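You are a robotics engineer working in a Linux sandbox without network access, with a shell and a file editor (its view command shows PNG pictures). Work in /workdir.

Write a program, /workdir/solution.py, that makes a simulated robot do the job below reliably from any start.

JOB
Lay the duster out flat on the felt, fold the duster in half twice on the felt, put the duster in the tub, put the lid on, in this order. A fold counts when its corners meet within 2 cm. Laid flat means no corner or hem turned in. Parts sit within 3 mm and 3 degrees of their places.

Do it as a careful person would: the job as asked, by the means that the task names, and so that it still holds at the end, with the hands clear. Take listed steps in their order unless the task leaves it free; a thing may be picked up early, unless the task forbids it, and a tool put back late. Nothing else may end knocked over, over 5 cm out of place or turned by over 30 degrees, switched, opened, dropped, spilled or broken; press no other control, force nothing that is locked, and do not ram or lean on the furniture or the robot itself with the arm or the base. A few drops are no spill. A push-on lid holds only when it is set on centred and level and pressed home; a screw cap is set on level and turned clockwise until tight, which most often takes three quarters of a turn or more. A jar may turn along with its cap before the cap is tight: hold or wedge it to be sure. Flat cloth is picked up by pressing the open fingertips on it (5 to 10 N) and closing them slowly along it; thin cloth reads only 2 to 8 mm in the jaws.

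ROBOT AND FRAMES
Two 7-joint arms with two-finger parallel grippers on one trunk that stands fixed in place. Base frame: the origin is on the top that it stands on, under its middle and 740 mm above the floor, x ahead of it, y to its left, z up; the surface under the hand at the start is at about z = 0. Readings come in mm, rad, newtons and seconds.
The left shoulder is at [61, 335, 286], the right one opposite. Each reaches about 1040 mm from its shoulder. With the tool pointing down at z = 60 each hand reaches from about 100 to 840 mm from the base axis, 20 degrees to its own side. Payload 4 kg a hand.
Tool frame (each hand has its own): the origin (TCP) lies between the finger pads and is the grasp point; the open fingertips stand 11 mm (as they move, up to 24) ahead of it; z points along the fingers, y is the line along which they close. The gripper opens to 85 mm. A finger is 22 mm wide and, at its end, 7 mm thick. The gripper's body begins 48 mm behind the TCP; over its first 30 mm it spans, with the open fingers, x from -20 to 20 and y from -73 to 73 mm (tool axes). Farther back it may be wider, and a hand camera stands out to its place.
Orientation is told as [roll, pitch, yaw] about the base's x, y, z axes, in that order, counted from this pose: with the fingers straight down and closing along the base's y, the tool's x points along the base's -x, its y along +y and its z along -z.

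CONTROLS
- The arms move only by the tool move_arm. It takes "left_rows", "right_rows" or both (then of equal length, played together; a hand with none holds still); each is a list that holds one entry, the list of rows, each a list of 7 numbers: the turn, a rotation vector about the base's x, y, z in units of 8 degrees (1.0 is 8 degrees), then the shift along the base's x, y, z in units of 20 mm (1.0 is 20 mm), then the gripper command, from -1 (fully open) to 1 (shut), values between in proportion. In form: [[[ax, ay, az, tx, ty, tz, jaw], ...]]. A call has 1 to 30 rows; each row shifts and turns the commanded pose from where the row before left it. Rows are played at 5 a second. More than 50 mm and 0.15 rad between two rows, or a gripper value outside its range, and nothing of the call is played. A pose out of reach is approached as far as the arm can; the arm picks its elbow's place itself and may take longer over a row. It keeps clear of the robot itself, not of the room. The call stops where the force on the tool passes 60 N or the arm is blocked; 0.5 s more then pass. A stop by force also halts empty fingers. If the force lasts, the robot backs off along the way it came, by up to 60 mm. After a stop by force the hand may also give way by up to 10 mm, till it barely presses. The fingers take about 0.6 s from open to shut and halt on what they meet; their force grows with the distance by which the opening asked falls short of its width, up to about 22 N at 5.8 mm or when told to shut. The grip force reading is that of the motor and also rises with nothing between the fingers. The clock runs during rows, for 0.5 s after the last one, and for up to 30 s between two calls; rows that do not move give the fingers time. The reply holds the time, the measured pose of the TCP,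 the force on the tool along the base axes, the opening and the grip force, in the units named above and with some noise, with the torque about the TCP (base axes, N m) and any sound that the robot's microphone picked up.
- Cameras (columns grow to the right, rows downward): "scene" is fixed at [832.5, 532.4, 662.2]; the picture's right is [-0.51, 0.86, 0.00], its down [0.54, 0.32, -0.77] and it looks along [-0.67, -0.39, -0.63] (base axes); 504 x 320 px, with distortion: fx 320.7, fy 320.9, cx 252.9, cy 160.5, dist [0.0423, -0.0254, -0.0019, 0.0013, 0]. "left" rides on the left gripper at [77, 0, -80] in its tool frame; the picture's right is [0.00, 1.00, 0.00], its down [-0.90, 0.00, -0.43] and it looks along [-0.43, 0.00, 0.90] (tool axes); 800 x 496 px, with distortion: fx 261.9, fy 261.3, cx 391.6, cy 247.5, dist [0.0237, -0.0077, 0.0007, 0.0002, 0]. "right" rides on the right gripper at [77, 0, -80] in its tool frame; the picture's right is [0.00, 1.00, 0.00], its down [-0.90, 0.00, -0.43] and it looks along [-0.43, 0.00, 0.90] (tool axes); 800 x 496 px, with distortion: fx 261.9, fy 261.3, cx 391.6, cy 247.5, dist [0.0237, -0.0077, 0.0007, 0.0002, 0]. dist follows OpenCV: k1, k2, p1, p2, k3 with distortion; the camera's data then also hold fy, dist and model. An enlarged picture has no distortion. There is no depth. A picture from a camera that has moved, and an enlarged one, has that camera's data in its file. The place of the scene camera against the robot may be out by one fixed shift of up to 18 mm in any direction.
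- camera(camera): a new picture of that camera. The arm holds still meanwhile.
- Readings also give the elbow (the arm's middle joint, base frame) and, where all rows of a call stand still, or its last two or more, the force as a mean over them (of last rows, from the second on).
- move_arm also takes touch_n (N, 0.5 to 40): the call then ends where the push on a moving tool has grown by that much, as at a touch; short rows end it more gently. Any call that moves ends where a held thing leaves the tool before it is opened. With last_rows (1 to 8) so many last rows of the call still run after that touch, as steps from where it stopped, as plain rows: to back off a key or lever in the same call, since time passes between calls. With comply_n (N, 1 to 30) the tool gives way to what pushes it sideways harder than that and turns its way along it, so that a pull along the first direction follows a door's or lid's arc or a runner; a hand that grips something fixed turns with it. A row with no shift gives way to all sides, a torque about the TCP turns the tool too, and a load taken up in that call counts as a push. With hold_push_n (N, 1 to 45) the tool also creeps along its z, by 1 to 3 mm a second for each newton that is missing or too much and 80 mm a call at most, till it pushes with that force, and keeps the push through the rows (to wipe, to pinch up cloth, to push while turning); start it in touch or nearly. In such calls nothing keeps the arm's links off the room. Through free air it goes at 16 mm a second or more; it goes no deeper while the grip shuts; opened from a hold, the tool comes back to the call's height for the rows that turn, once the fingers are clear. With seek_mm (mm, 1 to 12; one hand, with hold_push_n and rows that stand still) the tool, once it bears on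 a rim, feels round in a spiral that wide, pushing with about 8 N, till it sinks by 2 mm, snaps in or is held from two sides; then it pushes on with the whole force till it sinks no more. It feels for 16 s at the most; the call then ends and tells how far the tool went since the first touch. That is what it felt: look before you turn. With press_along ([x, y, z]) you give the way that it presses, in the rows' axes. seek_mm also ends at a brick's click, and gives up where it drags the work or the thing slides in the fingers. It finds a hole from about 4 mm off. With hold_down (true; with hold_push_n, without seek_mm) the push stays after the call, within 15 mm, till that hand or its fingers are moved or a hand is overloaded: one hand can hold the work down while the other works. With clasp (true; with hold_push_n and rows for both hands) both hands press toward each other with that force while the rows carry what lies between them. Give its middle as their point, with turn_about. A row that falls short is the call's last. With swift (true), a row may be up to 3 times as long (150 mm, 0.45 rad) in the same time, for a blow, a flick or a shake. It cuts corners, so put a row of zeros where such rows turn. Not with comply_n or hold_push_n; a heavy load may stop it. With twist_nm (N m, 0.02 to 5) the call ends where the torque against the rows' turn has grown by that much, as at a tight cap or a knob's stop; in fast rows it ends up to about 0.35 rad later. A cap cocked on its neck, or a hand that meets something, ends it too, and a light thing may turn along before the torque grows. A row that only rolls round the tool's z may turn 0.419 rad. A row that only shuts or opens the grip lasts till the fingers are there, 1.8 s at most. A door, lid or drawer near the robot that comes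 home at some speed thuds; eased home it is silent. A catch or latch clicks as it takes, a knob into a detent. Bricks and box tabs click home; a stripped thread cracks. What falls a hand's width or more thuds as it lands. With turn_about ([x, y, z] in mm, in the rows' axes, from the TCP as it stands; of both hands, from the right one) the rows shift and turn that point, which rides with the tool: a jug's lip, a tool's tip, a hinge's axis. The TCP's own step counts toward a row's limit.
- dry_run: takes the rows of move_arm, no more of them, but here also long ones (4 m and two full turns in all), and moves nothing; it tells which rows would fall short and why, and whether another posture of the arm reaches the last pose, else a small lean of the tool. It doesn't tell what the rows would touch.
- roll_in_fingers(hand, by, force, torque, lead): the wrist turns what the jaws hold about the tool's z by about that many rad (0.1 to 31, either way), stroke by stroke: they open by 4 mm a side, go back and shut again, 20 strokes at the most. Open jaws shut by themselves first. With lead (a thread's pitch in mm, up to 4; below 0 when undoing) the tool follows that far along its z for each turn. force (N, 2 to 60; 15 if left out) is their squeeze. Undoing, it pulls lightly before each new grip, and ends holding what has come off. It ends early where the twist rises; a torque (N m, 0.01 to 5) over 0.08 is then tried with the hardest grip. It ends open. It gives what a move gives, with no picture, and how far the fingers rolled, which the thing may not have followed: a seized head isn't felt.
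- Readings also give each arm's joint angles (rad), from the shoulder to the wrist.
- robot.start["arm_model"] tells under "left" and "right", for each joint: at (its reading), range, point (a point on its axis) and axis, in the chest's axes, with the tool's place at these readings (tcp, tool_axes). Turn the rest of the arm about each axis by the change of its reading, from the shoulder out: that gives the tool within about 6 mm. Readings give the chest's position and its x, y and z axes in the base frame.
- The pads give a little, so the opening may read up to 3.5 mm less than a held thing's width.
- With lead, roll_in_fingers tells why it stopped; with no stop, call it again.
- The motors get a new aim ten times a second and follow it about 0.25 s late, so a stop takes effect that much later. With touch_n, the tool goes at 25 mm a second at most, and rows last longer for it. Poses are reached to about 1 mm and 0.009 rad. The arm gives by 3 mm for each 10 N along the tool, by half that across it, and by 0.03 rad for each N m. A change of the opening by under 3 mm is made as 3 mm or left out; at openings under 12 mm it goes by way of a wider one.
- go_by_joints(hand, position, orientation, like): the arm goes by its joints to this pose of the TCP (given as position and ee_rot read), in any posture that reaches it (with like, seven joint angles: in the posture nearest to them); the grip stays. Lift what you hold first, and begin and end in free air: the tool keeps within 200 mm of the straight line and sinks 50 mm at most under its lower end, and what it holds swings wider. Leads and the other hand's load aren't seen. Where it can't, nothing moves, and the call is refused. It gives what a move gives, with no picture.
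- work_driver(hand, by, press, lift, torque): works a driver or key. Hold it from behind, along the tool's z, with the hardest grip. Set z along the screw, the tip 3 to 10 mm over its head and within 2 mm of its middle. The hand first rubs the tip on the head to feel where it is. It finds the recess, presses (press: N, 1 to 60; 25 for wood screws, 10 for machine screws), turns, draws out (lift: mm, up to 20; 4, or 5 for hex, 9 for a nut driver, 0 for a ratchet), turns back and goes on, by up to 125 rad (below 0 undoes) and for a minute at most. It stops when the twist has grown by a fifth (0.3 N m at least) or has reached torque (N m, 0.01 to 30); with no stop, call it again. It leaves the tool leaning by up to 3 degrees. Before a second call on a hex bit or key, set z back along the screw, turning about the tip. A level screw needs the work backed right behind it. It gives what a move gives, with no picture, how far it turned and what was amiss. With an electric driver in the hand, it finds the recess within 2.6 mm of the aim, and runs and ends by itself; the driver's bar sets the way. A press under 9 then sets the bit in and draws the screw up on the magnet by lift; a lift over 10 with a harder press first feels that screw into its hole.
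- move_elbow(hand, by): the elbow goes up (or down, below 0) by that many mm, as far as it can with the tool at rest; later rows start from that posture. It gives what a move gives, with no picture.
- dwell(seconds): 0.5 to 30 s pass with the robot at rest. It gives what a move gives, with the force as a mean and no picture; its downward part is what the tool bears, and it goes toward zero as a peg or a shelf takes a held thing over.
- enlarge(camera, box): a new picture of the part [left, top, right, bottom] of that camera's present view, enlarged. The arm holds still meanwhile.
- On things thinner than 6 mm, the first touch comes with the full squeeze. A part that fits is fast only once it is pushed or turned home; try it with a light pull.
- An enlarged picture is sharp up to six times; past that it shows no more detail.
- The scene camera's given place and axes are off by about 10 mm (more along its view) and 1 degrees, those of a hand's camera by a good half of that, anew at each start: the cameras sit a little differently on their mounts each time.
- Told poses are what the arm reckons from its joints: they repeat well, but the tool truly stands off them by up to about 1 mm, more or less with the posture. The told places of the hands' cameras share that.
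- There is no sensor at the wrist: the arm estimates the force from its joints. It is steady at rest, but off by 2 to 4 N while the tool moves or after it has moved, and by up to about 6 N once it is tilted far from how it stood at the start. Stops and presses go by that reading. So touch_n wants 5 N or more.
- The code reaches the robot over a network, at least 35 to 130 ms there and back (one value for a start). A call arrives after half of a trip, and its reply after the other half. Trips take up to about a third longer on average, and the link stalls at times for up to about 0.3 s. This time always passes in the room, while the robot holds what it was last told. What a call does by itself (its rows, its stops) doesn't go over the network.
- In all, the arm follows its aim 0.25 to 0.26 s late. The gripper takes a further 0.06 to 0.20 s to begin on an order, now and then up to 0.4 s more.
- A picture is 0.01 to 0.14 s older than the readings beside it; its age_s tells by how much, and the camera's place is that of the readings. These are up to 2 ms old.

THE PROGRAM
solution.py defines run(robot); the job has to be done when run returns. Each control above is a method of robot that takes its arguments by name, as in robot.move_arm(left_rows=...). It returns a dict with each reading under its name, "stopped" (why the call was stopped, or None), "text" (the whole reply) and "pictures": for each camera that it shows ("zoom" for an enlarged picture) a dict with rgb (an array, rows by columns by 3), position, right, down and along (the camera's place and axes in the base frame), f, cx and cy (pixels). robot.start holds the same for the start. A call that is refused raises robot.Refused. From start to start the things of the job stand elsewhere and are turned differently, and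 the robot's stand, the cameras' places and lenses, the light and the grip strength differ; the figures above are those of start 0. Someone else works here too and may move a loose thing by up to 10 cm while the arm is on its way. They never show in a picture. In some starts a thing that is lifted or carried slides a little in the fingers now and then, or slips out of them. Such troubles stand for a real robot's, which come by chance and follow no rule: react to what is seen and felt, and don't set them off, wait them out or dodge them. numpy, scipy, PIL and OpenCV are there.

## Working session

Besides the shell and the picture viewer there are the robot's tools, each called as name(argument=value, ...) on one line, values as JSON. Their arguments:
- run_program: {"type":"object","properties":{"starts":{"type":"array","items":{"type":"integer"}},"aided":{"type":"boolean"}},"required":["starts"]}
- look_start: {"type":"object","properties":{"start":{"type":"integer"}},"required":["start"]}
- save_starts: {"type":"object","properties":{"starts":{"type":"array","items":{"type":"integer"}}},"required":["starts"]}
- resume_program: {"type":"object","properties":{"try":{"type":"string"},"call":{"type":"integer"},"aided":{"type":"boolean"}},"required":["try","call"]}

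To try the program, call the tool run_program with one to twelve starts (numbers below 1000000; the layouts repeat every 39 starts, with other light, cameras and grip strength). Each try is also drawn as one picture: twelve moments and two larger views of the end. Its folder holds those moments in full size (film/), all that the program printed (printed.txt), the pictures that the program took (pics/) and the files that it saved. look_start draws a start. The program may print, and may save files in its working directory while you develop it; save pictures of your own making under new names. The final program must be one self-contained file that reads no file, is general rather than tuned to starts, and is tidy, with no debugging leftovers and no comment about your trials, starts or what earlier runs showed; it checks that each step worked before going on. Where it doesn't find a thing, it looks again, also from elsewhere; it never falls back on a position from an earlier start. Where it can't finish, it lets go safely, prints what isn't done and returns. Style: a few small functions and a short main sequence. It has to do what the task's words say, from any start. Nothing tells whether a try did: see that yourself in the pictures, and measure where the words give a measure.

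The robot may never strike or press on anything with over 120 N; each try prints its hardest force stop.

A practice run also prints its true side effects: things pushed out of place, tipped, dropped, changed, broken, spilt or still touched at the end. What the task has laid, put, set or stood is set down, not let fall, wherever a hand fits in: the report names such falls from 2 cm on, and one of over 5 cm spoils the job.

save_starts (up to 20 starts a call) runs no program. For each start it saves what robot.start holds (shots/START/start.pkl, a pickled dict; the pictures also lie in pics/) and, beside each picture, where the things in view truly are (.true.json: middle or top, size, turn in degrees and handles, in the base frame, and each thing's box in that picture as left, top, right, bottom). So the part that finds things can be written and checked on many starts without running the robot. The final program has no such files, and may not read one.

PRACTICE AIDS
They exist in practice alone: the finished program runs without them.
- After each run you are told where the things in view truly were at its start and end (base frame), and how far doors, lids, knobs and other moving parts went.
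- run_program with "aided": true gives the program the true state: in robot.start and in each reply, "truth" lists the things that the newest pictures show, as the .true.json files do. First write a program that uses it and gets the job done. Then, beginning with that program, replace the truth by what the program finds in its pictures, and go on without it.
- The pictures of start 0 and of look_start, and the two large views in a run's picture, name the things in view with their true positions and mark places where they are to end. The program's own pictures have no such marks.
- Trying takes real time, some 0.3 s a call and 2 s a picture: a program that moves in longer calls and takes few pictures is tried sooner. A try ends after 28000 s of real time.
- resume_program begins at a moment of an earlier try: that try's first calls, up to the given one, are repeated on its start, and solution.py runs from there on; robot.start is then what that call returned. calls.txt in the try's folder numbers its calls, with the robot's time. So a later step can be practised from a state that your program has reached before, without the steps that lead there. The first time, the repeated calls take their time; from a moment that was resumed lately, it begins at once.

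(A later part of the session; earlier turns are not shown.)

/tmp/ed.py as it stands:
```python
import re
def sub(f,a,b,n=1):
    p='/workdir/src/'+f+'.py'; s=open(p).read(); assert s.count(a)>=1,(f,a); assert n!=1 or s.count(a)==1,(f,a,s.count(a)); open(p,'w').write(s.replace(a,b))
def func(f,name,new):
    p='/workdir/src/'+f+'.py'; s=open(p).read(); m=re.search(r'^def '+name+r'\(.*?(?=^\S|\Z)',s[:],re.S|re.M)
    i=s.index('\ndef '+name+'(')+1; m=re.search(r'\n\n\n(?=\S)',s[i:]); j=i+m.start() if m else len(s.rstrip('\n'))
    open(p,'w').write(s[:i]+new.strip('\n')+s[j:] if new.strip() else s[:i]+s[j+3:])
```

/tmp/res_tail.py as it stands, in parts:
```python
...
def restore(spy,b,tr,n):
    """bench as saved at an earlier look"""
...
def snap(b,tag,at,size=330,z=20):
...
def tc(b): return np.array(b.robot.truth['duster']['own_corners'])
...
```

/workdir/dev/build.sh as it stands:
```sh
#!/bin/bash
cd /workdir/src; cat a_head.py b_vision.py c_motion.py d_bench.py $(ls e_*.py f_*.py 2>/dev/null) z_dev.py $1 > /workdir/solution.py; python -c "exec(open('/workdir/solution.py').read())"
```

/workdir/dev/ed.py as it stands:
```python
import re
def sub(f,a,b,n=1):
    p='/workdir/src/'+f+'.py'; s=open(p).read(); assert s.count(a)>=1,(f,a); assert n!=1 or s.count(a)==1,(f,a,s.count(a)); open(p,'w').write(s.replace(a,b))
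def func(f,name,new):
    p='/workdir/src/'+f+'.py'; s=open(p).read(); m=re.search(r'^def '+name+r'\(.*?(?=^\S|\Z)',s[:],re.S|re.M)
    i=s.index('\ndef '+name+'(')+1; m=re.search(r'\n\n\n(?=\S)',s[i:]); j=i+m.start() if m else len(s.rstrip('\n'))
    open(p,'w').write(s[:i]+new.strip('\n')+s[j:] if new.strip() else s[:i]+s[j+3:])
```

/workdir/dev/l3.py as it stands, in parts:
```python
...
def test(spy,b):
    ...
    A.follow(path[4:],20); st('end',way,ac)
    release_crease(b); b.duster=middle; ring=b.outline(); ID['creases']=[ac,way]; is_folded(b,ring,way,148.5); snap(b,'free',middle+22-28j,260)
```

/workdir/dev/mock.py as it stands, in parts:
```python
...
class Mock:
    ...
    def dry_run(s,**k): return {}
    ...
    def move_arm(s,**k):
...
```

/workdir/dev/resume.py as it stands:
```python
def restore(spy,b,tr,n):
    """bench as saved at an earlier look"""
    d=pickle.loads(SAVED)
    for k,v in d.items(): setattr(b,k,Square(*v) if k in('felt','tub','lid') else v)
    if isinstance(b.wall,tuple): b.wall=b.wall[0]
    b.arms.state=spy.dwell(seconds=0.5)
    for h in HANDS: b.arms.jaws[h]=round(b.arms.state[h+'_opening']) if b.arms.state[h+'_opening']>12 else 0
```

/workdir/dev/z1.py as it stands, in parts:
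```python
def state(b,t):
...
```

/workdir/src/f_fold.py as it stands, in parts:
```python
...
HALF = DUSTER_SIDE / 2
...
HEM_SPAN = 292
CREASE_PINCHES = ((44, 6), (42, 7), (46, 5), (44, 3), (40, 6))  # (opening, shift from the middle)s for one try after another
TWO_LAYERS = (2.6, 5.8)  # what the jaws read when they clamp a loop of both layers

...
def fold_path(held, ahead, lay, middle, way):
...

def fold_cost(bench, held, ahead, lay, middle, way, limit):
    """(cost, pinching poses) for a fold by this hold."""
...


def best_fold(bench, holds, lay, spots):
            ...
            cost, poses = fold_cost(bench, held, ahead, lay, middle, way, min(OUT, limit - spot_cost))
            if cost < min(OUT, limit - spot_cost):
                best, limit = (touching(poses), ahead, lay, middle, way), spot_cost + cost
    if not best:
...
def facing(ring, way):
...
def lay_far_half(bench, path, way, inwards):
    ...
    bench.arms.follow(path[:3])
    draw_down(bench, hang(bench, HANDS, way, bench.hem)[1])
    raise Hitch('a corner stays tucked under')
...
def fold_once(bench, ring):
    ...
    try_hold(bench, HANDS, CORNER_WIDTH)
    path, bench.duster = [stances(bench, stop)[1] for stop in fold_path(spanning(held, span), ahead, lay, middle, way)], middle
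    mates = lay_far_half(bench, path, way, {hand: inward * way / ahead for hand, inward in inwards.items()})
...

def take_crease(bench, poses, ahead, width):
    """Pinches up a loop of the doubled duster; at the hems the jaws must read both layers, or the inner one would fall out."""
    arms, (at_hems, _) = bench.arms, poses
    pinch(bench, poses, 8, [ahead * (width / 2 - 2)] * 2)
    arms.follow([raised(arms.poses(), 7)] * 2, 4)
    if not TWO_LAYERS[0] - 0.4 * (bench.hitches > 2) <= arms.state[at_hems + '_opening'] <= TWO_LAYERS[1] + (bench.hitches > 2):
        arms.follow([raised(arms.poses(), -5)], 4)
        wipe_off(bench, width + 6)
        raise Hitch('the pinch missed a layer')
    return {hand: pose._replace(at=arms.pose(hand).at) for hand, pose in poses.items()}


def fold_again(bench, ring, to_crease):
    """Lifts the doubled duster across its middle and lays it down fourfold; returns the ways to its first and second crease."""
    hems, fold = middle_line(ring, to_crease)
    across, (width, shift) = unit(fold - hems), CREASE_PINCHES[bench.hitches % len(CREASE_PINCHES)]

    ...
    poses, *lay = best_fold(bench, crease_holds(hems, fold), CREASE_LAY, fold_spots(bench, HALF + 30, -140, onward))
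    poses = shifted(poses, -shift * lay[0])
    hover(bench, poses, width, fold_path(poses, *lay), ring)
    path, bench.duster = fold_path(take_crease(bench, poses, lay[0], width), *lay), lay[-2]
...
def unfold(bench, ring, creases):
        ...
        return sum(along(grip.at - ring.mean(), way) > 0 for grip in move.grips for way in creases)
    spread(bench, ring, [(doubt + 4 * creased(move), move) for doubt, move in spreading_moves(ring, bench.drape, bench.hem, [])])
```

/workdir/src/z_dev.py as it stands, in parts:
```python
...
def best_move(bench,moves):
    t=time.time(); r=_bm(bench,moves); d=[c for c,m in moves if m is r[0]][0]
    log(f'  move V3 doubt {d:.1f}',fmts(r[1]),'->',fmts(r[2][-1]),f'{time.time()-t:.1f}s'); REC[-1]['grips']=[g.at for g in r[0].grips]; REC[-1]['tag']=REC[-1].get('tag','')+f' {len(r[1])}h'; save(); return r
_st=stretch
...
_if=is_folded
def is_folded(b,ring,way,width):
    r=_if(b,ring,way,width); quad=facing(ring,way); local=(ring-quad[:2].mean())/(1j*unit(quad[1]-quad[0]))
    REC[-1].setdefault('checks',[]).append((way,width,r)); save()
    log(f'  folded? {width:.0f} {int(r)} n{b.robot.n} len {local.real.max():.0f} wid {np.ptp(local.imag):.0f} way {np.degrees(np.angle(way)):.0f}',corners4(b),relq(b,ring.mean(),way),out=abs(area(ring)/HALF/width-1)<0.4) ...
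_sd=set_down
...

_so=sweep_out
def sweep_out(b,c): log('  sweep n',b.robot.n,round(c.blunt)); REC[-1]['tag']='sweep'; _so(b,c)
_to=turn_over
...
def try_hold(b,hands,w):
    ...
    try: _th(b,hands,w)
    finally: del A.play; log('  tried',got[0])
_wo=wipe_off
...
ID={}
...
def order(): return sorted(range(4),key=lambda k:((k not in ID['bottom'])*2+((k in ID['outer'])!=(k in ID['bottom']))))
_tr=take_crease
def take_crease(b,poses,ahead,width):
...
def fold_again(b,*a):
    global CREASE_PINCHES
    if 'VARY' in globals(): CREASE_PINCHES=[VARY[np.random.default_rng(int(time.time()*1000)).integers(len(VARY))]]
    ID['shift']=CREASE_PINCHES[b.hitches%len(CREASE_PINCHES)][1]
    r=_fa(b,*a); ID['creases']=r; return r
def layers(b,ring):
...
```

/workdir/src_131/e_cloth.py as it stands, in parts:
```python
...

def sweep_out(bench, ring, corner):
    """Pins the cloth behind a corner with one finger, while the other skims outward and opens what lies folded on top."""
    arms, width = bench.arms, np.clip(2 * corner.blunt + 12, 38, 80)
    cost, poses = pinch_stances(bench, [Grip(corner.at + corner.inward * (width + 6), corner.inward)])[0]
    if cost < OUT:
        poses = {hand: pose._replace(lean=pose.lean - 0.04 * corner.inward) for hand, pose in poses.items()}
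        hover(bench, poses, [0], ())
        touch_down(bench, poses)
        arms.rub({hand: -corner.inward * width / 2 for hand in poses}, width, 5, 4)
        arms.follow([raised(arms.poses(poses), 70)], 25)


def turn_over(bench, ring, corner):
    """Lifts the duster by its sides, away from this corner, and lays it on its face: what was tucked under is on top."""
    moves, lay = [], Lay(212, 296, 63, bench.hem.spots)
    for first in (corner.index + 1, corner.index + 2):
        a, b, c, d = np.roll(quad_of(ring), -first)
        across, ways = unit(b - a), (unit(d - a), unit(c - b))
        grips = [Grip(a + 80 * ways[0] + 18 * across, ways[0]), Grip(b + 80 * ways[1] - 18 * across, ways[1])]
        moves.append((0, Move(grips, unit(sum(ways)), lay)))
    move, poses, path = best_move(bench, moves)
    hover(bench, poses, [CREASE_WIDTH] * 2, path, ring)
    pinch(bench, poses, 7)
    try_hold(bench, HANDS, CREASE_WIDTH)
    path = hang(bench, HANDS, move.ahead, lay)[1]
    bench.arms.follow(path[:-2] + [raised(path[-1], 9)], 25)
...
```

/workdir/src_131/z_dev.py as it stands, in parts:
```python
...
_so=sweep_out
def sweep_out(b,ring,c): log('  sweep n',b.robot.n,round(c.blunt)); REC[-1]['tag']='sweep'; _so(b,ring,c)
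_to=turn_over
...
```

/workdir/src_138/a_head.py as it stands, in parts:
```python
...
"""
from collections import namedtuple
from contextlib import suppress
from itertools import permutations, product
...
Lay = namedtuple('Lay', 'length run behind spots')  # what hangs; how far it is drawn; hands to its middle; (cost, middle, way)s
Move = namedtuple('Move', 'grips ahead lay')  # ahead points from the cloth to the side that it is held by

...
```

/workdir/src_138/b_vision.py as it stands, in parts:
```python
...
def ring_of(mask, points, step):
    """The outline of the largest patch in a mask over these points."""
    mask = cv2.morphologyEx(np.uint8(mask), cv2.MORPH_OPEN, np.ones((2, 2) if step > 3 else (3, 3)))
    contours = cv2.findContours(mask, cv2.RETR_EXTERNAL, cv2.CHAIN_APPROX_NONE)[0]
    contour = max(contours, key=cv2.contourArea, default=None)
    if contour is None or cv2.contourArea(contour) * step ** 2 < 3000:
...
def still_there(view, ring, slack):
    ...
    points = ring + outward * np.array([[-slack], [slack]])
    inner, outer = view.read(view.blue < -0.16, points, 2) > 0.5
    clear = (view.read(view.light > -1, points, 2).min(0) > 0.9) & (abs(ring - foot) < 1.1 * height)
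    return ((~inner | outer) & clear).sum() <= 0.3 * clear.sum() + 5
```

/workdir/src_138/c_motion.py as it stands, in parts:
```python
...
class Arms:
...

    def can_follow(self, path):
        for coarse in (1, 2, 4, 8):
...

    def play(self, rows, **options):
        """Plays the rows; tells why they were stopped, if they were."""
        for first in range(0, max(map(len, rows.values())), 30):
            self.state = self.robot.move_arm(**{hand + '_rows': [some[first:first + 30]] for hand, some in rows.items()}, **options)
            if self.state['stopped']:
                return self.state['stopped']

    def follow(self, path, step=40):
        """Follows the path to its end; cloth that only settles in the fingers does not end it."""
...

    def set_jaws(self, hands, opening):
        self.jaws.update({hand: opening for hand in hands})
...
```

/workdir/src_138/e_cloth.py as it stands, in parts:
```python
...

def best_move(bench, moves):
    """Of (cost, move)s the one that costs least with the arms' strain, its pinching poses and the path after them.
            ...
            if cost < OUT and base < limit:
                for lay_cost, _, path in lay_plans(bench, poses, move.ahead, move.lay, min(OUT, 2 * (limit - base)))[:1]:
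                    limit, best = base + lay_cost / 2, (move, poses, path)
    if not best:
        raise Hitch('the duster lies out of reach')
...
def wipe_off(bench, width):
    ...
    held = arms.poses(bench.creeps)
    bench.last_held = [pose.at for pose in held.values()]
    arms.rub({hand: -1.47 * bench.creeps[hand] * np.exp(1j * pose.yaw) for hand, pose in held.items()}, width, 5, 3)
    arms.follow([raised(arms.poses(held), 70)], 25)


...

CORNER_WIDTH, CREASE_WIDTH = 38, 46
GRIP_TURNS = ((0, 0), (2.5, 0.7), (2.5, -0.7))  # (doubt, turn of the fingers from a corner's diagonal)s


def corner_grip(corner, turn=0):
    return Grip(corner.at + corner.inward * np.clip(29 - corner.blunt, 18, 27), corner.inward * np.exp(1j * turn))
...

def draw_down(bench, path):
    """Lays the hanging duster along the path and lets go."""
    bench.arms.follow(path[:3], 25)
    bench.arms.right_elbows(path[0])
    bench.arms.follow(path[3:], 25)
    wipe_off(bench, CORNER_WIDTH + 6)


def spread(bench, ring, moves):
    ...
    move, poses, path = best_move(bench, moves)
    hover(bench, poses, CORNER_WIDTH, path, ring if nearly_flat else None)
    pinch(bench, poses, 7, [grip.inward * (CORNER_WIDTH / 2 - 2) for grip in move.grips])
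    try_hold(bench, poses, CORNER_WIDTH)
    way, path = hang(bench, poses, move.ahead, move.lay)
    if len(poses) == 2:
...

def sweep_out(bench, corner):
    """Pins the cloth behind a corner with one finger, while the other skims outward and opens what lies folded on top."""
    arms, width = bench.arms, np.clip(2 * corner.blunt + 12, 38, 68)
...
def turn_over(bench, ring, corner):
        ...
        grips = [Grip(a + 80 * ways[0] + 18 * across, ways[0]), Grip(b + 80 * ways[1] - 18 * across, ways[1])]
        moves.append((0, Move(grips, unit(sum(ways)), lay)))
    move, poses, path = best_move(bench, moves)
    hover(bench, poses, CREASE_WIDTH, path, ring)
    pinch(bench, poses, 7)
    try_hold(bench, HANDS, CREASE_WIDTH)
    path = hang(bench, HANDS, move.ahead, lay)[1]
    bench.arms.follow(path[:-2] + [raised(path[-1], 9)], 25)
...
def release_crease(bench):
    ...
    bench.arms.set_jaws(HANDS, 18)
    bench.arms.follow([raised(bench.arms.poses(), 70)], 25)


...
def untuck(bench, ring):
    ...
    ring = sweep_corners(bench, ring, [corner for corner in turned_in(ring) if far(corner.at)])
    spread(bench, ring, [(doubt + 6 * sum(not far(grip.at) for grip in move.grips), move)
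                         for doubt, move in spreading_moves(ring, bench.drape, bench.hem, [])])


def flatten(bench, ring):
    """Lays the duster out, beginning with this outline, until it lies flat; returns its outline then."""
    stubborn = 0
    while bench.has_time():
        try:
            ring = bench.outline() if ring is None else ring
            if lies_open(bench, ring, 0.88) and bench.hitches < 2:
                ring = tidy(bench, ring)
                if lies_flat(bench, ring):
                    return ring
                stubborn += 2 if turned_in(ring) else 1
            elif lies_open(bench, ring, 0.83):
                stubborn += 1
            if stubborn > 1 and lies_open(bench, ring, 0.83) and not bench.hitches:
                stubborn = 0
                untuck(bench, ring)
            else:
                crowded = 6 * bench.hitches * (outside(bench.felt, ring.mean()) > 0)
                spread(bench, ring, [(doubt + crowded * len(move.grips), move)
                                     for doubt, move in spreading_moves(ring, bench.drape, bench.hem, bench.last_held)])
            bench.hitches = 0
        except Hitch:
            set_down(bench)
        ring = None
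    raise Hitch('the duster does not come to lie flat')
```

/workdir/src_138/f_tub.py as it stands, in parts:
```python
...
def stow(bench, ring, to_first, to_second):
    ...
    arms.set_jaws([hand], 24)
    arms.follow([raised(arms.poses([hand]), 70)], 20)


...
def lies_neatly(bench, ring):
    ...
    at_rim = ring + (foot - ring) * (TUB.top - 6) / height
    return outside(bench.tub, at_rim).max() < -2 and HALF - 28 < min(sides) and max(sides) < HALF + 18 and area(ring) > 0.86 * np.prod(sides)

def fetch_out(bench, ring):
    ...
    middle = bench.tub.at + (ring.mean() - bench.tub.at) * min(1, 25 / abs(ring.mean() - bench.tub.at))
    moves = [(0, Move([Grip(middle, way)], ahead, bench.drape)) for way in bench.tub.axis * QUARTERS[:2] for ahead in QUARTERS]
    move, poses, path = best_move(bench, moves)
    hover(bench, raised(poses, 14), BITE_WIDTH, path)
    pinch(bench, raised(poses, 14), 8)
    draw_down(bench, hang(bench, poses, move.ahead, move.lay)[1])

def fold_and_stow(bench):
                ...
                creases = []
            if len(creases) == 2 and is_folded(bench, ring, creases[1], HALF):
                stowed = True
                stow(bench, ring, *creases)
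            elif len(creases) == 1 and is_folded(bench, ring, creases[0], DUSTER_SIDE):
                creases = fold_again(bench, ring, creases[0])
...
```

```bash
cd /workdir; grep -h EXC runs/138_start124/log.txt | cut -c1-500; tail -12 runs/138_start124/log.txt | cut -c1-200; grep -l REFUSED runs/1[0-4]*/log.txt; grep -h "RuntimeWarning" -A2 runs/138_*/printed.txt | head; cat dev/mock.py dev/chain.py
```

```text
[2453] EXC IndexError('list index out of range') [('run', 1619), ('fold_and_stow', 1475), ('flatten', 1113), ('untuck', 1091), ('turn_over', 1743), ('turn_over', 1047), ('try_hold', 1751)]
[2339] 862 elbow left [321.0, 404.1, 607.0]
[2353]   pinched n 865 [('l', 2.6, (2.4), 6.4), ('r', 2.6, (2.2), 6.5)]
[2357]   tried [('l', 1.9), ('r', 2.6)]
[2378] 870 touch row 11 (left hand):
[2380]   stretch 0 162->198 1.9 2.6
[2400]   wipe [('l', 1.9, '(453,506,3 y-223 l0)'), ('r', 2.6, '(334,348,2 y-80 l7)')]
[2417] #38 n881 t1486 area 0.851 open 0.85 [(117, -2), (108, 3), (91, 1), (147, -3), (143, -2)]
[2417]   turn n 881
[2417]   move V3 doubt 0.0 r(439,225,0 y-134 l0) l(603,415,0 y-134 l0) -> r(346,297,2 y-135 l0) l(513,484,2 y-135 l0) 0.2s
[2453]   pinched n 888 [('l', 2.6, (1.7), 6.7), ('r', 2.6, (1.2), 6.4)]
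[2453] EXC IndexError('list index out of range') [('run', 1619), ('fold_and_stow', 1475), ('flatten', 1113), ('untuck', 1091), ('turn_over', 1743), ('turn_over', 1047), ('try_hold', 1751)]
[2453] end t 1502.8 calls 889 [(0.24), (0.26), (0.35), (0.27), (0.26), (0.5), (0.77), (0.85), (0.86), (0.86), (0.87), (0.84), (0.85), (0.85), (0.85), (0.84), (0.88), (0.83), (0.84), (0.83), (0.23), (0
solution.py:45: RuntimeWarning: invalid value encountered in scalar divide
  return v / abs(v)
[1673] HITCH 554 the left hand did not get there: None
# kinematic stand-in robot with a painted table, to catch plain errors
import os,pickle,json,sys,numpy as np,cv2
from scipy.spatial.transform import Rotation as R
class Mock:
    class Refused(Exception): pass
    def __init__(s,n):
        s.start=pickle.load(open(f'/workdir/shots/{n}/start.pkl','rb')); s.st=dict(s.start); s.T={t['name']:t for t in json.load(open(f'/workdir/shots/{n}/pics/000_scene.true.json'))['things']}
        c=complex(*s.T['duster']['centre'][:2]); s.cloth=c+np.array([90,40+70j,-90+30j,-60-60j,30-70j]); s.lays=0; s.T={k:dict(v) for k,v in s.T.items()}
    def paint(s,p):
        H,W=p['rgb'].shape[:2]; v,u=np.mgrid[:H,:W]; d=((u-p['cx'])/p['f'])[...,None]*p['right']+((v-p['cy'])/p['f'])[...,None]*p['down']+p['along']
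        def at(z): t=(z-p['position'][2])/np.minimum(d[...,2],-1e-3); return p['position'][0]+t*d[...,0]+1j*(p['position'][1]+t*d[...,1])
        def loc(n,z): t=s.T[n]; return (at(z)-complex(*t.get('top',t.get('centre'))[:2]))*np.exp(-1j*np.radians(t['yaw']))
        box=lambda q,h:(abs(q.real)<h)&(abs(q.imag)<h)
        im=np.zeros((H,W,3),np.uint8)+np.uint8([70,50,40]); q=loc('felt',0); im[(q.imag>-225)&(q.imag<540)&(abs(q.real)<800)]=200,165,113; im[box(q,210)]=98,99,100
        a=at(2); m=np.ones((H,W),bool)
        for i in range(len(s.cloth)): m&=((a-s.cloth[i-1])/(s.cloth[i]-s.cloth[i-1])).imag>0
        im[m]=200,165,80; im[box(loc('tub lid',s.T['tub lid'].get('z',10)),96)]=50,150,140
        if 'z' not in s.T['tub lid']: im[box(loc('tub',50),95)]=225,225,222
        p=dict(p,rgb=cv2.GaussianBlur(im,(0,0),0.8)); p.pop('dist',None); return p
    def cam(s,c):
        p=dict(s.start['pictures'][c])
        if c!='scene':
            M=R.from_euler('xyz',s.st[c+'_ee_rot']).as_matrix()@np.diag([-1,1,-1])
            p.update(position=s.st[c+'_position']+M@[77,0,-80],right=M@[0,1,0],down=M@[-.9023,0,-.431],along=M@[-.431,0,.9023])
        return p
    def camera(s,camera): return {'pictures':{camera:s.paint(s.cam(camera))}}
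    def enlarge(s,camera,box):
        p=s.cam(camera); k=800/(box[2]-box[0]); p.update(f=p['f']*k,fy=p['f']*k,cx=(p['cx']-box[0])*k,cy=(p['cy']-box[1])*k); return {'pictures':{'zoom':s.paint(p)}}
    def dry_run(s,**k): return {}
    def move_elbow(s,**k): return s.st
    def dwell(s,**k):
        s.st=dict(s.st,t=s.st['t']+30); s.n=getattr(s,'n',0)+1
        if s.n>int(os.environ.get('N',3)): raise SystemError('enough')
        return s.st
    def move_arm(s,**k):
        s.st=st=dict(s.st); stop='touch_n' in k and len(k)==3 and st['left_position'][2]>200
        for h,sh,sg in (('left',61+335j,-1),('right',61-335j,1)):
            for r in k.get(h+'_rows',[[]])[0][:2 if stop else 99]:
                assert len(r)==7 and np.linalg.norm(r[3:6])*20<=50 and np.linalg.norm(r[:3])*np.radians(8)<=0.15 and abs(r[6])<=1,r
                st[h+'_position']=np.array(st[h+'_position'])+20*np.array(r[3:6]); rot=R.from_rotvec(np.radians(8)*np.array(r[:3]))*R.from_euler('xyz',st[h+'_ee_rot']); st[h+'_ee_rot']=rot.as_euler('xyz')
                was=st[h+'_opening']; st[h+'_opening']=max((1-r[6])*42.5,4.5); st[h+'_gripper_force']=20; st[h+'_contact_force']=[0,0,0]
                if was<5<st[h+'_opening'] and h==[x for x in ('left','right') if x+'_rows' in k][0]: s.lays+=1; s.laid()
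            p=st[h+'_position']; b=np.angle(complex(*p[:2])-sh); j=list(st[h+'_joint angles']); j[6]=sg*np.angle(np.exp(1j*(st[h+'_ee_rot'][2]-b+np.pi))); st[h+'_joint angles']=j; st[h+'_elbow']=[sh.real,sh.imag,700]
        st['stopped']='touch' if stop else None; return st
    def laid(s):
        f=s.T['felt']; c=complex(*f['top'][:2]); a=np.exp(1j*np.radians(f['yaw'])); sqr=np.array([1+1j,-1+1j,-1-1j,1-1j])
        shapes=[np.array([200,-20+90j,-200,-20-90j]),np.array([148+148j,-148+148j,-148-100j,-100-148j,148-148j]),148.5*sqr,148.5*sqr.real+74j*sqr.imag,74*sqr]
        s.cloth=c+a*(-40+shapes[min(s.lays-1,4)])
if __name__=='__main__':
    g={}; exec(compile(open('/workdir/solution.py').read(),'solution.py','exec'),g)
    import os; os.chdir('/tmp')
    for n in sys.argv[1:]: print('== start',n); g['run'](Mock(int(n)))
exec(open('/workdir/dev/lib.py').read())
from multiprocessing import Pool
def bench_of(n):
    T={}
    for f in glob.glob(f'/workdir/shots/{n}/pics/*.true.json'): T.update({t['name']:t for t in json.load(open(f))['things']})
    class Rb: start={}
    b=Bench(Rb()); S=lambda k,s:Square(complex(*T[k].get('top',T[k].get('centre'))[:2]),np.exp(1j*np.radians(T[k]['yaw'])),s)
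    b.felt,b.tub,b.lid=S('felt',420),S('tub',190),S('tub lid',192)
    standing=np.array([MAST,*SHOULDER.values(),b.tub.at,b.lid.at])-b.felt.at
    b.wall=-min(b.felt.axis*QUARTERS,key=lambda way:along(standing,way).max()); plan_lays(b); return b
def box(m,way,l,w):
    q=m+way*np.array([l+1j*w,-l+1j*w,-l-1j*w,l-1j*w])/2
    return np.concatenate([np.linspace(a,c,int(abs(c-a)/2),endpoint=False) for a,c in zip(q,np.roll(q,-1))])
class Stop(Exception): pass
G=globals(); _bf=best_fold; GOT=[]
def best_fold(b,holds,lay,spots):
    r=_bf(b,holds,lay,spots); sc=[c for c,m,w in spots if m==r[3] and w==r[4]][0]; GOT.append((r,sc,fold_cost(b,r[0],*r[1:],99)[0])); raise Stop
def one(n):
    t0=time.time(); b=bench_of(n); _,m,w=b.hem.spots[0]; out=dict(n=n,felt=b.felt,tub=b.tub,lid=b.lid,rings=[box(m,w,291,291)],txt=''); GOT.clear()
    try:
        try: fold_once(b,out['rings'][0])
        except Stop: pass
        (P,ahead,lay,m,w),sc,fc=GOT[-1]; out['txt']+=f'f1 {sc:.1f}+{fc:.1f} {time.time()-t0:.0f}s '; t0=time.time(); out['rings'].append(box(m,w,148,297))
        try: fold_again(b,out['rings'][1],-w)
        except Stop: pass
        (P,ahead,lay,m,w2),sc,fc=GOT[-1]; out['txt']+=f'f2 {sc:.1f}+{fc:.1f} {time.time()-t0:.0f}s turn {np.degrees(np.angle(w2/ahead)):.0f} '; out['rings'].append(box(m,w2,148,148)); f=-w*w2/ahead
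        c,h,p,path=stowing_plan(b,m+74*(w2+f),f,w2,TUB_LEANS); out['txt']+=f'stow {c:.1f} {h}'
        if h: out['path']=[p]+path; out['txt']+=f' {fmt(p)} {fmt(path[-1])}'
    except Hitch as e: out['txt']+=str(e)
    return {k:tuple(v) if isinstance(v,Square) else [tuple(x) for x in v] if k=='path' else v for k,v in out.items()}
if __name__=='__main__':
    R=Pool(os.cpu_count()).map(one,[int(x) for x in sys.argv[1:]] or range(39),1); W=np.full((5*260,8*250,3),255,np.uint8)
    for i,r in enumerate(R):
        print(r['n'],r['txt']); ox,oy=(i%8)*250,(i//8)*260; c0=r['felt'][0]
        def px(z): z=z-c0; return (int(ox+140-z.imag*0.3),int(oy+150-z.real*0.3))
        for k,col in(('felt',(120,120,120)),('tub',(0,0,255)),('lid',(150,150,0))):
            c,a,s=r[k]; cv2.polylines(W,[np.array([px(c+a*s/2*k) for k in(1+1j,-1+1j,-1-1j,1-1j)])],True,col,1)
        for ring,col in zip(r['rings'][1:],((0,200,255),(0,120,200))): cv2.polylines(W,[np.array([px(z) for z in ring])],True,col,1)
        if 'path' in r: cv2.polylines(W,[np.array([px(p[0]) for p in r['path']])],False,(255,0,0),2)
        cv2.putText(W,str(r['n']),(ox+5,oy+20),0,0.6,(0,0,0),2)
    cv2.imwrite('/workdir/view/m.png',W)
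```

```bash
cd /workdir; cp -r src src_145; cat > /tmp/e1.py <<'E'
exec(open('/workdir/dev/ed.py').read())
sub('a_head',"from collections import namedtuple\n","import re\nfrom collections import namedtuple\n")
sub('a_head',"    return v / abs(v)\n","    return v / (abs(v) + 1e-12)\n")
sub('a_head',"Move = namedtuple('Move', 'grips ahead lay')  # ahead points from the cloth to the side that it is held by",
 "Move = namedtuple('Move', 'grips width ahead lay')  # width of the open jaws; ahead points from the cloth to its held side")
# vision
sub('b_vision',"""    mask = cv2.morphologyEx(np.uint8(mask), cv2.MORPH_OPEN, np.ones((2, 2) if step > 3 else (3, 3)))
""","""    mask = cv2.morphologyEx(np.uint8(mask), cv2.MORPH_OPEN, np.ones((2, 2) if step > 3 else (3, 3)))
    mask = cv2.morphologyEx(mask, cv2.MORPH_CLOSE, cv2.getStructuringElement(cv2.MORPH_ELLIPSE, (round(8 / step) | 1,) * 2))
""")
sub('b_vision',"""    inner, outer = view.read(view.blue < -0.16, points, 2) > 0.5
""","""    inner, outer = view.read(view.blue, points, 2) < [[0.03], [-0.16]]
""")
# arms
s=open('/workdir/src/c_motion.py').read()
i=s.index("    def can_follow(self, path):"); j=s.index("    def play(self")
s=s[:i]+'''    def can_follow(self, path, later=False):
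        """Whether no row of the path would fall short; of a path for later, the way to its start is not judged."""
        for coarse in (1, 2, 4, 8):
            rows, approach = (self.rows(stops, 120 * coarse, 0.5 * coarse) for stops in (path, path[:1]))
            if max(map(len, rows.values())) <= 30:
                break
        try:
            reply = self.robot.dry_run(**{hand + '_rows': [some] for hand, some in rows.items()})
        except self.robot.Refused:
            return False
        short = [int(row) for key in reply if 'fall short' in key for row in re.findall(r'\\d+', reply[key].split('(')[0])]
        return max(short, default=0) < (max(map(len, approach.values())) if later else 1)

'''+s[j:]
open('/workdir/src/c_motion.py','w').write(s)
sub('c_motion',"""            self.state = self.robot.move_arm(**{hand + '_rows': [some[first:first + 30]] for hand, some in rows.items()}, **options)
""","""            try:
                self.state = self.robot.move_arm(**{hand + '_rows': [some[first:first + 30]] for hand, some in rows.items()}, **options)
            except self.robot.Refused as refusal:
                return f'refused: {refusal}'
""")
sub('c_motion',"""    def set_jaws(self""","""    def rise(self, hands, by):
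        self.play(self.rows([raised(self.poses(hands), by)], 25, 0.14))

    def set_jaws(self""")
# cloth
sub('e_cloth',"""                for lay_cost, _, path in lay_plans(bench, poses, move.ahead, move.lay, min(OUT, 2 * (limit - base)))[:1]:
                    limit, best = base + lay_cost / 2, (move, poses, path)
""","""                for lay_cost, _, path in lay_plans(bench, poses, move.ahead, move.lay, min(OUT, 2 * (limit - base)))[:2]:
                    if workable(bench, poses, path):
                        limit, best = base + lay_cost / 2, (move, poses, path)
                        break
""")
sub('e_cloth',"def best_move(bench, moves):",'''def workable(bench, poses, path):
    """Whether the robot itself finds that both hands can come down on these poses, follow the path and rise from its end."""
    return len(poses) < 2 or bench.arms.can_follow([raised(poses, 70), poses, *path, raised(path[-1], 70)], later=True)


def best_move(bench, moves):''')
sub('e_cloth',"""    bench.last_held = [pose.at for pose in held.values()]
    arms.rub({hand: -1.47 * bench.creeps[hand] * np.exp(1j * pose.yaw) for hand, pose in held.items()}, width, 5, 3)
    arms.follow([raised(arms.poses(held), 70)], 25)
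""","""    arms.rub({hand: -1.47 * bench.creeps[hand] * np.exp(1j * pose.yaw) for hand, pose in held.items()}, width, 5, 3)
    arms.rise(held, 70)
""")
sub('e_cloth',"""CORNER_WIDTH, CREASE_WIDTH = 38, 46
""","""CORNER_WIDTH, PEEL_WIDTH, CREASE_WIDTH = 38, 32, 46
""")
func('e_cloth','corner_grip','''
def corner_grip(corner, peel, turn=0):
    """At its tip the fingers take all layers of a corner; farther in they peel off the top one."""
    return Grip(corner.at + corner.inward * (40 if peel else np.clip(29 - corner.blunt, 18, 27)), corner.inward * np.exp(1j * turn))
''')
func('e_cloth','spreading_moves','''
def spreading_moves(bench, ring, last_held=(), peel=False):
    """(doubt, move)s: two corners for two hands, best those of one hem; else any point of the outline for one hand."""
    corners, width, moves = corners_of(ring), PEEL_WIDTH if peel else CORNER_WIDTH, []
    for a, b in permutations(corners, 2):
        length, ahead = abs(b.at - a.at), -1j * unit(b.at - a.at)
        beyond = along(ring - a.at, ahead)
        if length > 150 + 50 * peel and beyond.max() < 25 - beyond.min():
            lesser, greater = sorted(map(falseness, (a, b)))
            doubt = lesser + greater / 2 + max(0, 285 - length) / 50 + 1.5 * (length > 325) + beyond.max() / 25
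            doubt += sum(abs(corner.at - at) < 75 for corner in (a, b) for at in last_held) ** 2 * (len(last_held) - 1) * 0.6
            moves += [(doubt + one + other, Move([corner_grip(a, peel, turn), corner_grip(b, peel, other_turn)], width, ahead, bench.hem))
                      for (one, turn), (other, other_turn) in product(GRIP_TURNS, repeat=2)]
    for corner in corners:
        doubt = 11 + falseness(corner) - abs(corner.at - ring.mean()) / 150
        moves.append((doubt, Move([corner_grip(corner, peel)], width, -corner.inward, bench.drape)))
    for point, inward in zip(ring[::25], 1j * unit(np.roll(ring, -8) - np.roll(ring, 8))[::25]):
        moves.append((15 + 4 * peel, Move([Grip(point + 24 * inward, inward)], CORNER_WIDTH, -inward, bench.drape)))
    return moves
''')
sub('e_cloth',"""def draw_down(bench, path):""","""def draw_down(bench, path, width):""")
sub('e_cloth',"""    bench.arms.follow(path[3:], 25)
    wipe_off(bench, CORNER_WIDTH + 6)
""","""    bench.arms.follow(path[3:], 25)
    bench.last_held = [pose.at for pose in path[-1].values()]
    wipe_off(bench, width + 6)
""")
sub('e_cloth',"""    hover(bench, poses, CORNER_WIDTH, path, ring if nearly_flat else None)
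    pinch(bench, poses, 7, [grip.inward * (CORNER_WIDTH / 2 - 2) for grip in move.grips])
    try_hold(bench, poses, CORNER_WIDTH)
""","""    hover(bench, poses, move.width, path, ring if nearly_flat else None)
    pinch(bench, poses, 7, [grip.inward * (move.width / 2 - 2) for grip in move.grips])
    try_hold(bench, poses, move.width)
""")
sub('e_cloth',"    draw_down(bench, path)\n","    draw_down(bench, path, move.width)\n")
func('e_cloth','smooth','''
def straighten(bench, ends, slack):
    """Presses on both ends of a slack hem, if two hands reach them, and pulls it straight."""
    way = unit(ends[1] - ends[0])
    cost, poses = min((stances(bench, {hand: Pose(at, 0, wound(hand, at, np.angle(way * turn)), 0j) for hand, at, turn in zip(hands, ends, turns)})
                       for hands, turns in product(permutations(HANDS), product(QUARTERS, repeat=2))), key=cost_of)
    if cost < OUT / 2 and workable(bench, poses, [poses]):
        hover(bench, poses, 0)
        touch_down(bench, poses)
        bench.arms.rub(dict(zip(poses, np.array([-1, 1]) * way * min(7 + slack / 2, 22))), 0, 6, 4)
        bench.arms.rise(HANDS, 60)


def smooth(bench, ring):
    quad = quad_of(ring)
    spots = quad + 26 * unit(ring.mean() - quad)
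    for ends, slack in zip(zip(spots, np.roll(spots, -1)), DUSTER_SIDE - abs(np.roll(quad, -1) - quad)):
        if slack > 6:
            straighten(bench, ends, slack)
''')
func('e_cloth','sweep_out','''
def sweep_out(bench, ring, corner):
    """Pins the cloth behind a corner with one finger, while the other skims outward and opens what lies folded on top."""
    arms, width = bench.arms, np.clip(2 * corner.blunt + 12, 38, 68)
    cost, poses = pinch_stances(bench, [Grip(corner.at + corner.inward * (width + 6), corner.inward)])[0]
    if cost < OUT:
        (hand, pose), = poses.items()
        poses = {hand: pose._replace(lean=pose.lean - 0.04 * corner.inward)}
        hover(bench, poses, 0)
        touch_down(bench, poses)
        arms.rub({hand: -corner.inward * width / 2}, width, 5, 4)
        arms.rise(poses, 100)
        if not still_there(bench.picture(hand), ring, 14 if hand in bench.mounts else 24):
            shake_off(bench, hand, corner.inward)


def shake_off(bench, hand, inward):
    """Frees a finger that the duster has come up with: it goes back down, draws inward wide open and shakes."""
    arms = bench.arms
    arms.feel([{hand: arms.pose(hand)._replace(z=8)}], 20, 8)
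    arms.rub({hand: 30 * inward}, OPEN, 0, 0)
    arms.rise([hand], 40)
    arms.play(arms.rows([raised(arms.poses([hand]), by) for by in (35, 0) * 3 + (60,)], 45, 0.14))
    raise Hitch('the duster caught on a finger')
''')
sub('e_cloth',"moves.append((0, Move(grips, unit(sum(ways)), lay)))","moves.append((0, Move(grips, CREASE_WIDTH, unit(sum(ways)), lay)))")
sub('e_cloth',"""    hover(bench, poses, CREASE_WIDTH, path, ring)
    pinch(bench, poses, 7)
    try_hold(bench, HANDS, CREASE_WIDTH)
""","""    hover(bench, poses, move.width, path, ring)
    pinch(bench, poses, 7)
    try_hold(bench, HANDS, move.width)
""")
sub('e_cloth',"""    bench.arms.follow([raised(bench.arms.poses(), 70)], 25)
""","""    bench.arms.rise(HANDS, 70)
""")
sub('e_cloth',"        sweep_out(bench, corner)\n","        sweep_out(bench, ring, corner)\n")
sub('e_cloth',"""    spread(bench, ring, [(doubt + 6 * sum(not far(grip.at) for grip in move.grips), move)
                         for doubt, move in spreading_moves(ring, bench.drape, bench.hem, [])])""",
"""    spread(bench, ring, [(doubt + 6 * sum(not far(grip.at) for grip in move.grips), move) for doubt, move in spreading_moves(bench, ring)])""")
func('e_cloth','flatten','''
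def flatten(bench, ring):
    """Lays the duster out, beginning with this outline, until it lies flat; returns its outline then."""
    stubborn = doubled = 0
    while bench.has_time():
        try:
            ring = bench.outline() if ring is None else ring
            doubled = doubled + 1 if 0.36 < area(ring) / DUSTER_SIDE ** 2 < 0.56 else 0
            if lies_open(bench, ring, 0.88) and bench.hitches < 2:
                ring = tidy(bench, ring)
                if lies_flat(bench, ring):
                    return ring
                stubborn += 3 if turned_in(ring) else 1
            elif lies_open(bench, ring, 0.83):
                stubborn += 1
            if stubborn > 2 and lies_open(bench, ring, 0.83) and not bench.hitches:
                stubborn = 0
                untuck(bench, ring)
            else:
                crowded = 6 * bench.hitches * (outside(bench.felt, ring.mean()) > 0)
                moves = spreading_moves(bench, ring, bench.last_held, peel=doubled > 1 and bench.hitches < 2)
                spread(bench, ring, [(doubt + crowded * len(move.grips), move) for doubt, move in moves])
            bench.hitches = 0
        except Hitch:
            set_down(bench)
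        ring = None
    raise Hitch('the duster does not come to lie flat')
''')
# fold
sub('f_fold',"""CREASE_PINCHES = ((44, 6), (42, 7), (46, 5), (44, 3), (40, 6))  # (opening, shift from the middle)s for one try after another
""","""CREASE_SHIFTS = (5, 0)  # how far behind the middle the hands close, at the hems and at the folded edge
""")
sub('f_fold',"""            if cost < min(OUT, limit - spot_cost):
""","""            if cost < min(OUT, limit - spot_cost) and workable(bench, poses, leant_path(bench, poses, ahead, lay, middle, way)):
""")
sub('f_fold',"def fold_cost(bench,",'''def leant_path(bench, held, ahead, lay, middle, way):
    """The fold's path; hands that hold a hem lean on the way as their arms need."""
    path = fold_path(held, ahead, lay, middle, way)
    return [stances(bench, stop)[1] for stop in path] if lay is HEM_LAY else path


def fold_cost(bench,''')
sub('f_fold',"path, bench.duster = [stances(bench, stop)[1] for stop in fold_path(spanning(held, span), ahead, lay, middle, way)], middle",
 "path, bench.duster = leant_path(bench, spanning(held, span), ahead, lay, middle, way), middle")
sub('f_fold',"draw_down(bench, hang(bench, HANDS, way, bench.hem)[1])","draw_down(bench, hang(bench, HANDS, way, bench.hem)[1], CORNER_WIDTH)")
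func('f_fold','shifted','')
func('f_fold','take_crease','''
def take_crease(bench, poses, ahead, width):
    """Pinches up a loop of the doubled duster; at the hems the jaws must read both layers, or the inner one would fall out."""
    arms, (at_hems, at_fold) = bench.arms, poses
    pinch(bench, poses, 8, [ahead * (width / 2 - 2)] * 2)
    arms.follow([raised(arms.poses(), 7)] * 2, 4)
    if not TWO_LAYERS[0] <= arms.state[at_hems + '_opening'] <= TWO_LAYERS[1]:
        arms.follow([raised(arms.poses(), -5)], 4)
        wipe_off(bench, width + 6)
        straighten(bench, between(poses[at_hems], poses[at_fold], 0.1).at + ahead * np.array([-95, 120]), 16)
        raise Hitch('the pinch missed a layer')
    return {hand: pose._replace(at=arms.pose(hand).at) for hand, pose in poses.items()}
''')
sub('f_fold',"across, (width, shift) = unit(fold - hems), CREASE_PINCHES[bench.hitches % len(CREASE_PINCHES)]","across, width = unit(fold - hems), CREASE_WIDTH")
sub('f_fold',"    poses = shifted(poses, -shift * lay[0])\n","    poses = {hand: pose._replace(at=pose.at - shift * lay[0]) for (hand, pose), shift in zip(poses.items(), CREASE_SHIFTS)}\n")
func('f_fold','is_folded','''
def is_folded(bench, ring, to_crease, limits):
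    """Whether the duster lies on the felt as a neat oblong; a layer that is askew or short makes another stand out."""
    quad = facing(ring, to_crease)
    local = (ring - quad[:2].mean()) / (1j * unit(quad[1] - quad[0]))
    sizes = local.real.max(), np.ptp(local.imag), area(ring) / HALF ** 2
    return all(least < size < most for size, (least, most) in zip(sizes, limits)) and outside(bench.felt, ring).max() < 5
''')
sub('f_fold',"TWO_LAYERS = (2.6, 5.8)","""# Limits to the outline's depth from the last crease, its width along that, and its area in quarters of the duster.
DOUBLED, FOURFOLD = ((140, 158), (285, 314), (1.84, 2.1)), ((142, 156.5), (142, 156.5), (0.975, 1.035))
TWO_LAYERS = (2.6, 5.8)""")
sub('f_fold',"for doubt, move in spreading_moves(ring, bench.drape, bench.hem, [])])","for doubt, move in spreading_moves(bench, ring, peel=True)])")
sub('f_tub',"is_folded(bench, ring, creases[1], HALF)","is_folded(bench, ring, creases[1], FOURFOLD)")
sub('f_tub',"is_folded(bench, ring, creases[0], DUSTER_SIDE)","is_folded(bench, ring, creases[0], DOUBLED)")
sub('f_tub',"Move([Grip(middle, way)], ahead, bench.drape)","Move([Grip(middle, way)], BITE_WIDTH, ahead, bench.drape)")
sub('f_tub',"hover(bench, raised(poses, 14), BITE_WIDTH, path)","hover(bench, raised(poses, 14), move.width, path)")
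sub('f_tub',"draw_down(bench, hang(bench, poses, move.ahead, move.lay)[1])","draw_down(bench, hang(bench, poses, move.ahead, move.lay)[1], move.width)")
sub('f_tub',"    arms.follow([raised(arms.poses([hand]), 70)], 20)\n","    arms.rise([hand], 70)\n")
sub('f_tub',"HALF - 28 < min(sides) and max(sides) < HALF + 18","HALF - 10 < min(sides) and max(sides) < HALF + 9")
# dev
sub('z_dev',"def is_folded(b,ring,way,width):\n    r=_if(b,ring,way,width);","def is_folded(b,ring,way,lim):\n    width=297 if lim is DOUBLED else 148.5; r=_if(b,ring,way,lim);")
sub('z_dev',"wid {np.ptp(local.imag):.0f} way","wid {np.ptp(local.imag):.0f} area {area(ring)/HALF**2:.3f} way")
sub('z_dev',"def is_folded(b,ring,way,width):\n    r=_if2(b,ring,way,width)\n    if width<200:","def is_folded(b,ring,way,lim):\n    r=_if2(b,ring,way,lim)\n    if lim is FOURFOLD:")
sub('z_dev',"def sweep_out(b,c): log('  sweep n',b.robot.n,round(c.blunt)); REC[-1]['tag']='sweep'; _so(b,c)","def sweep_out(b,ring,c): log('  sweep n',b.robot.n,round(c.blunt)); REC[-1]['tag']='sweep'; _so(b,ring,c)")
sub('z_dev',"""    global CREASE_PINCHES
    if 'VARY' in globals(): CREASE_PINCHES=[VARY[np.random.default_rng(int(time.time()*1000)).integers(len(VARY))]]
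    ID['shift']=CREASE_PINCHES[b.hitches%len(CREASE_PINCHES)][1]
""","""    ID['shift']=b.hitches
""")
sub('z_dev',"log(f'  move V3 doubt {d:.1f}',","log(f'  move V3 doubt {d:.1f}'+' peel'*(r[0].width==PEEL_WIDTH),")
sub('z_dev',"finally: del A.play; log('  tried',got[0])","finally: del A.play; log('  tried',got[:1])")
E
python /tmp/e1.py && bash dev/build.sh && cat dev/seq.py && N=8 timeout 300 python dev/mock.py 5 2>&1 | tail -20
```

```text
import sys,glob,re,os
for run in sys.argv[1:]:
  for d in sorted(glob.glob(f'/workdir/runs/{run}_start*' if '_' not in run else f'/workdir/runs/{run}')):
    out=[]; 
    for l in open(d+'/log.txt'):
        l=l.split('] ',1)[-1].strip()
        m=re.match(r'#(\d+) n(\d+) t(\d+) area ([0-9.]+)',l)
        if m: out.append(f' {m[3]}:{m[4][2:4] if m[4][0]=="0" else "99"}'); continue
        if l.startswith('move V3'): out.append('/'+('2' if ' l(' in l.split('->')[0] and ' r(' in l.split('->')[0] else '1')+'d'+l.split()[3].split('.')[0])
        elif l.startswith('sweep'): out.append('/sw')
        elif l.startswith('smooth'): out.append('/sm')
        elif l.startswith('turn'): out.append('/T')
        elif l.startswith('best_fold'): out.append('/F')
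        elif l.startswith('HITCH'): out.append('!'+{'the pinch did':'hold','the pinch too':'none','the duster sl':'slip','there is no w':'noway','the duster ha':'moved','a corner stay':'tuck','a corner does':'corner','the pinch mis':'layer','the duster li':'reach'}.get(' '.join(l.split()[2:])[:13],' '.join(l.split()[2:])[:22]))
        elif l.startswith('packet'): out.append('[P'+l.split()[1]+' '+(l.split('SPREAD')[1].split()[0] if 'SPREAD' in l else '')+']\n     ')
        elif l.startswith('folded? 297'): out.append('[S'+l.split()[2]+']')
        elif l.startswith('tubbed'): out.append('['+l+']')
        elif l.startswith('EXC'): out.append(' '+l[:40])
    print(os.path.basename(d)+''.join(out))
== start 5
[19] HITCH 109 a corner stays tucked under
[22] EXC SystemError('enough') [('run', 1661), ('fold_and_stow', 1517), ('flatten', 1137), ('has_time', 503), ('g', 1684), ('dwell', 33)]
[22] end t 240.0 calls 184 [(0.19), (0.4), (0.98), (1.0), (0.49), (0.24), (0.25)]
```

```bash
cd /workdir; sed -i "s|+'d'+l.split()\[3\].split('.')\[0\])|+('p' if 'peel' in l else 'd')+l.split()[3].split('.')[0])|" dev/seq.py; cat > dev/m1.py <<'E'
def longway(ring,b):
    q=quad_of(ring); C=(tc(b)@[1,1j,0]).mean(); ways=[-1j*unit(y-x) for x,y in zip(q,np.roll(q,-1))]
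    return max(ways,key=lambda w:along(ring.mean()-C,w))
def test(spy,b):
    global TWO_LAYERS
    restore(spy,b,0,0); plan_lays(b); keep=TWO_LAYERS
    for k in range(4):
        ring=b.outline(); way=longway(ring,b); is_folded(b,ring,way,DOUBLED); TWO_LAYERS=(99,100) if k<MISS else keep
        try: cr=fold_again(b,ring,way); break
        except Hitch: set_down(b); snap(b,'after',b.duster+22-28j,400)
    b.hitches=0; ring=b.outline(); is_folded(b,ring,cr[1],FOURFOLD)
    for k in range(3):
        try: unfold(b,ring,cr); break
        except Hitch: set_down(b); ring=b.outline()
    b.outline()
MISS=1
E
python dev/multi.py m1.py '' 138_start119/87
```

```text
{'138_start119/87': 175.5}
```

resume_program(try="138_start119", call=87, aided=true)

```text
start 119: the program ran to its end; ended at 396 s after 128 calls; force stops 0; side effects: none; picture: runs/146_start119/film.png
truly, at the start (base frame, mm): duster middle [199.0, 77.0, 17.0], its own corners [[311.0, 62.0, 5.0], [261.0, -10.0, 6.0], [125.0, 131.0, 1.0], [252.0, 153.0, 4.0]], 29% lying open; felt top [474.0, 276.0, 0.0], turned 45.0 degrees; duster tub top [768.0, 477.0, 4.0], turned 46.0 degrees; tub middle [768.0, 477.0, 25.0], turned 46.0 degrees; tub lid middle [545.0, 630.0, 17.0], turned -54.0 degrees
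truly, at the end (base frame, mm): duster middle [467.0, 250.0, 11.0], its own corners [[399.0, 366.0, 1.0], [540.0, 299.0, 1.0], [512.0, 69.0, 1.0], [437.0, 303.0, 2.0]], 37% lying open; felt top [474.0, 276.0, 0.0], turned 45.0 degrees; duster tub top [768.0, 477.0, 4.0], turned 46.0 degrees; tub middle [768.0, 477.0, 25.0], turned 46.0 degrees; tub lid middle [545.0, 630.0, 17.0], turned -54.0 degrees
[15]   folded? 297 1 n5 len 153 wid 308 area 1.981 way 16 [295, 6, 286, 12, 295, 286] [(-147, -76), (-147, -69), (139, -75), (148, -74)]
[61]   crease MISS n18 w46 s0 [('r', 10.8, (0.0)), ('l', 2.9, (0.22))] [(144, -7), (154, -6), (-141, -21), (-141, -15)] -> [(146, -5), (156, -4), (-94, -27), (-105, -15)]
[113] HITCH 28 the pinch missed a layer
[125]   folded? 297 1 n37 len 150 wid 303 area 1.941 way 18 [293, 12, 287, 8, 289, 291] [(-151, -63), (-148, -74), (140, -73), (142, -73)]
[173]   crease MISS n50 w46 s1 [('r', 10.3, (0.0)), ('l', 2.9, (0.22))] [(147, -2), (149, -2), (-140, -24), (-144, -13)] -> [(143, -4), (147, -4), (-100, -19), (-110, -7)]
[237] HITCH 62 the pinch missed a layer
[250]   folded? 297 1 n70 len 150 wid 303 area 1.946 way 20 [293, 10, 288, 9, 291, 291] [(-151, -63), (-148, -73), (140, -74), (142, -72)]
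[294]   crease ok n81 w46 s2 [('r', 2.9, (0.0)), ('l', 1.9, (0.22))] [(147, -3), (149, -1), (-142, -22), (-144, -13)] -> [(146, -4), (148, -5), (-90, -25), (-93, -16)]
[352]   folded? 148 0 n88 len 154 wid 157 area 0.986 way 105 [5, 7, 17, 15, 7, 10] [(71, -60), (74, -56), (74, -46), (78, -63)]
[352]   packet 0 s2 SPREAD 17 [(-10, 0), (4, -3), (6, 4), (0, 0)]
[430] HITCH 103 the pinch did not hold
[561] end t 395.6 calls 128 [(0.5), (0.49), (0.49), (0.25), (0.26), (0.36)]
```

```bash
cd /workdir; tail -16 runs/146_start119/log.txt | cut -c1-200; python dev/mont.py runs/146_start119 'x*.png' 3 600; cp view/m.png view/m2.png; PACK=1 W=300 C=6 python dev/rec.py 146 119:1-6; python -c "
import cv2,numpy as np
a=cv2.imread('/workdir/view/m2.png'); b=cv2.imread('/workdir/view/m.png'); b=cv2.resize(b,(1800,b.shape[0]*1800//b.shape[1])); cv2.imwrite('/workdir/view/m.png',np.vstack([a,b]))"
```

```text
[352]   packet 0 s2 SPREAD 17 [(-10, 0), (4, -3), (6, 4), (0, 0)]
[354]   move V3 doubt 10.4 peel l(356,233,0 y-219 l0) -> l(516,117,2 y-165 l0) 0.7s
[404]   pinched n 99 [('l', 2.9, (2.3), 9.8)]
[411] 100 STOP row 4 (left hand): the held thing left the tool; the commanded pose is now the measured o
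[413]   wipe [('l', 0.0, '(373,251,5 y-219 l0)')]
[430] hitch: the pinch did not hold ['unfold', 'spread', 'try_hold', 'try_hold'] 103
[430]   tried [[('l', 0.0)]]
[430] HITCH 103 the pinch did not hold
[438] #5 n109 t356 area 0.256 open 0.25 [(85, 3), (91, 4), (103, 6), (81, 5)]
[439]   move V3 doubt 10.5 peel l(364,244,0 y-216 l0) -> l(516,117,2 y-165 l0) 0.4s
[448] 113 touch row 5 (left hand): 
[493]   pinched n 118 [('l', 3.1, (2.3), 11.2)]
[500]   tried [[('l', 1.9)]]
[543]   wipe [('l', 1.7, '(517,117,3 y-165 l0)')]
[561] #6 n128 t396 area 0.364 open 0.37 7
[561] end t 395.6 calls 128 [(0.5), (0.49), (0.49), (0.25), (0.26), (0.36)]
```

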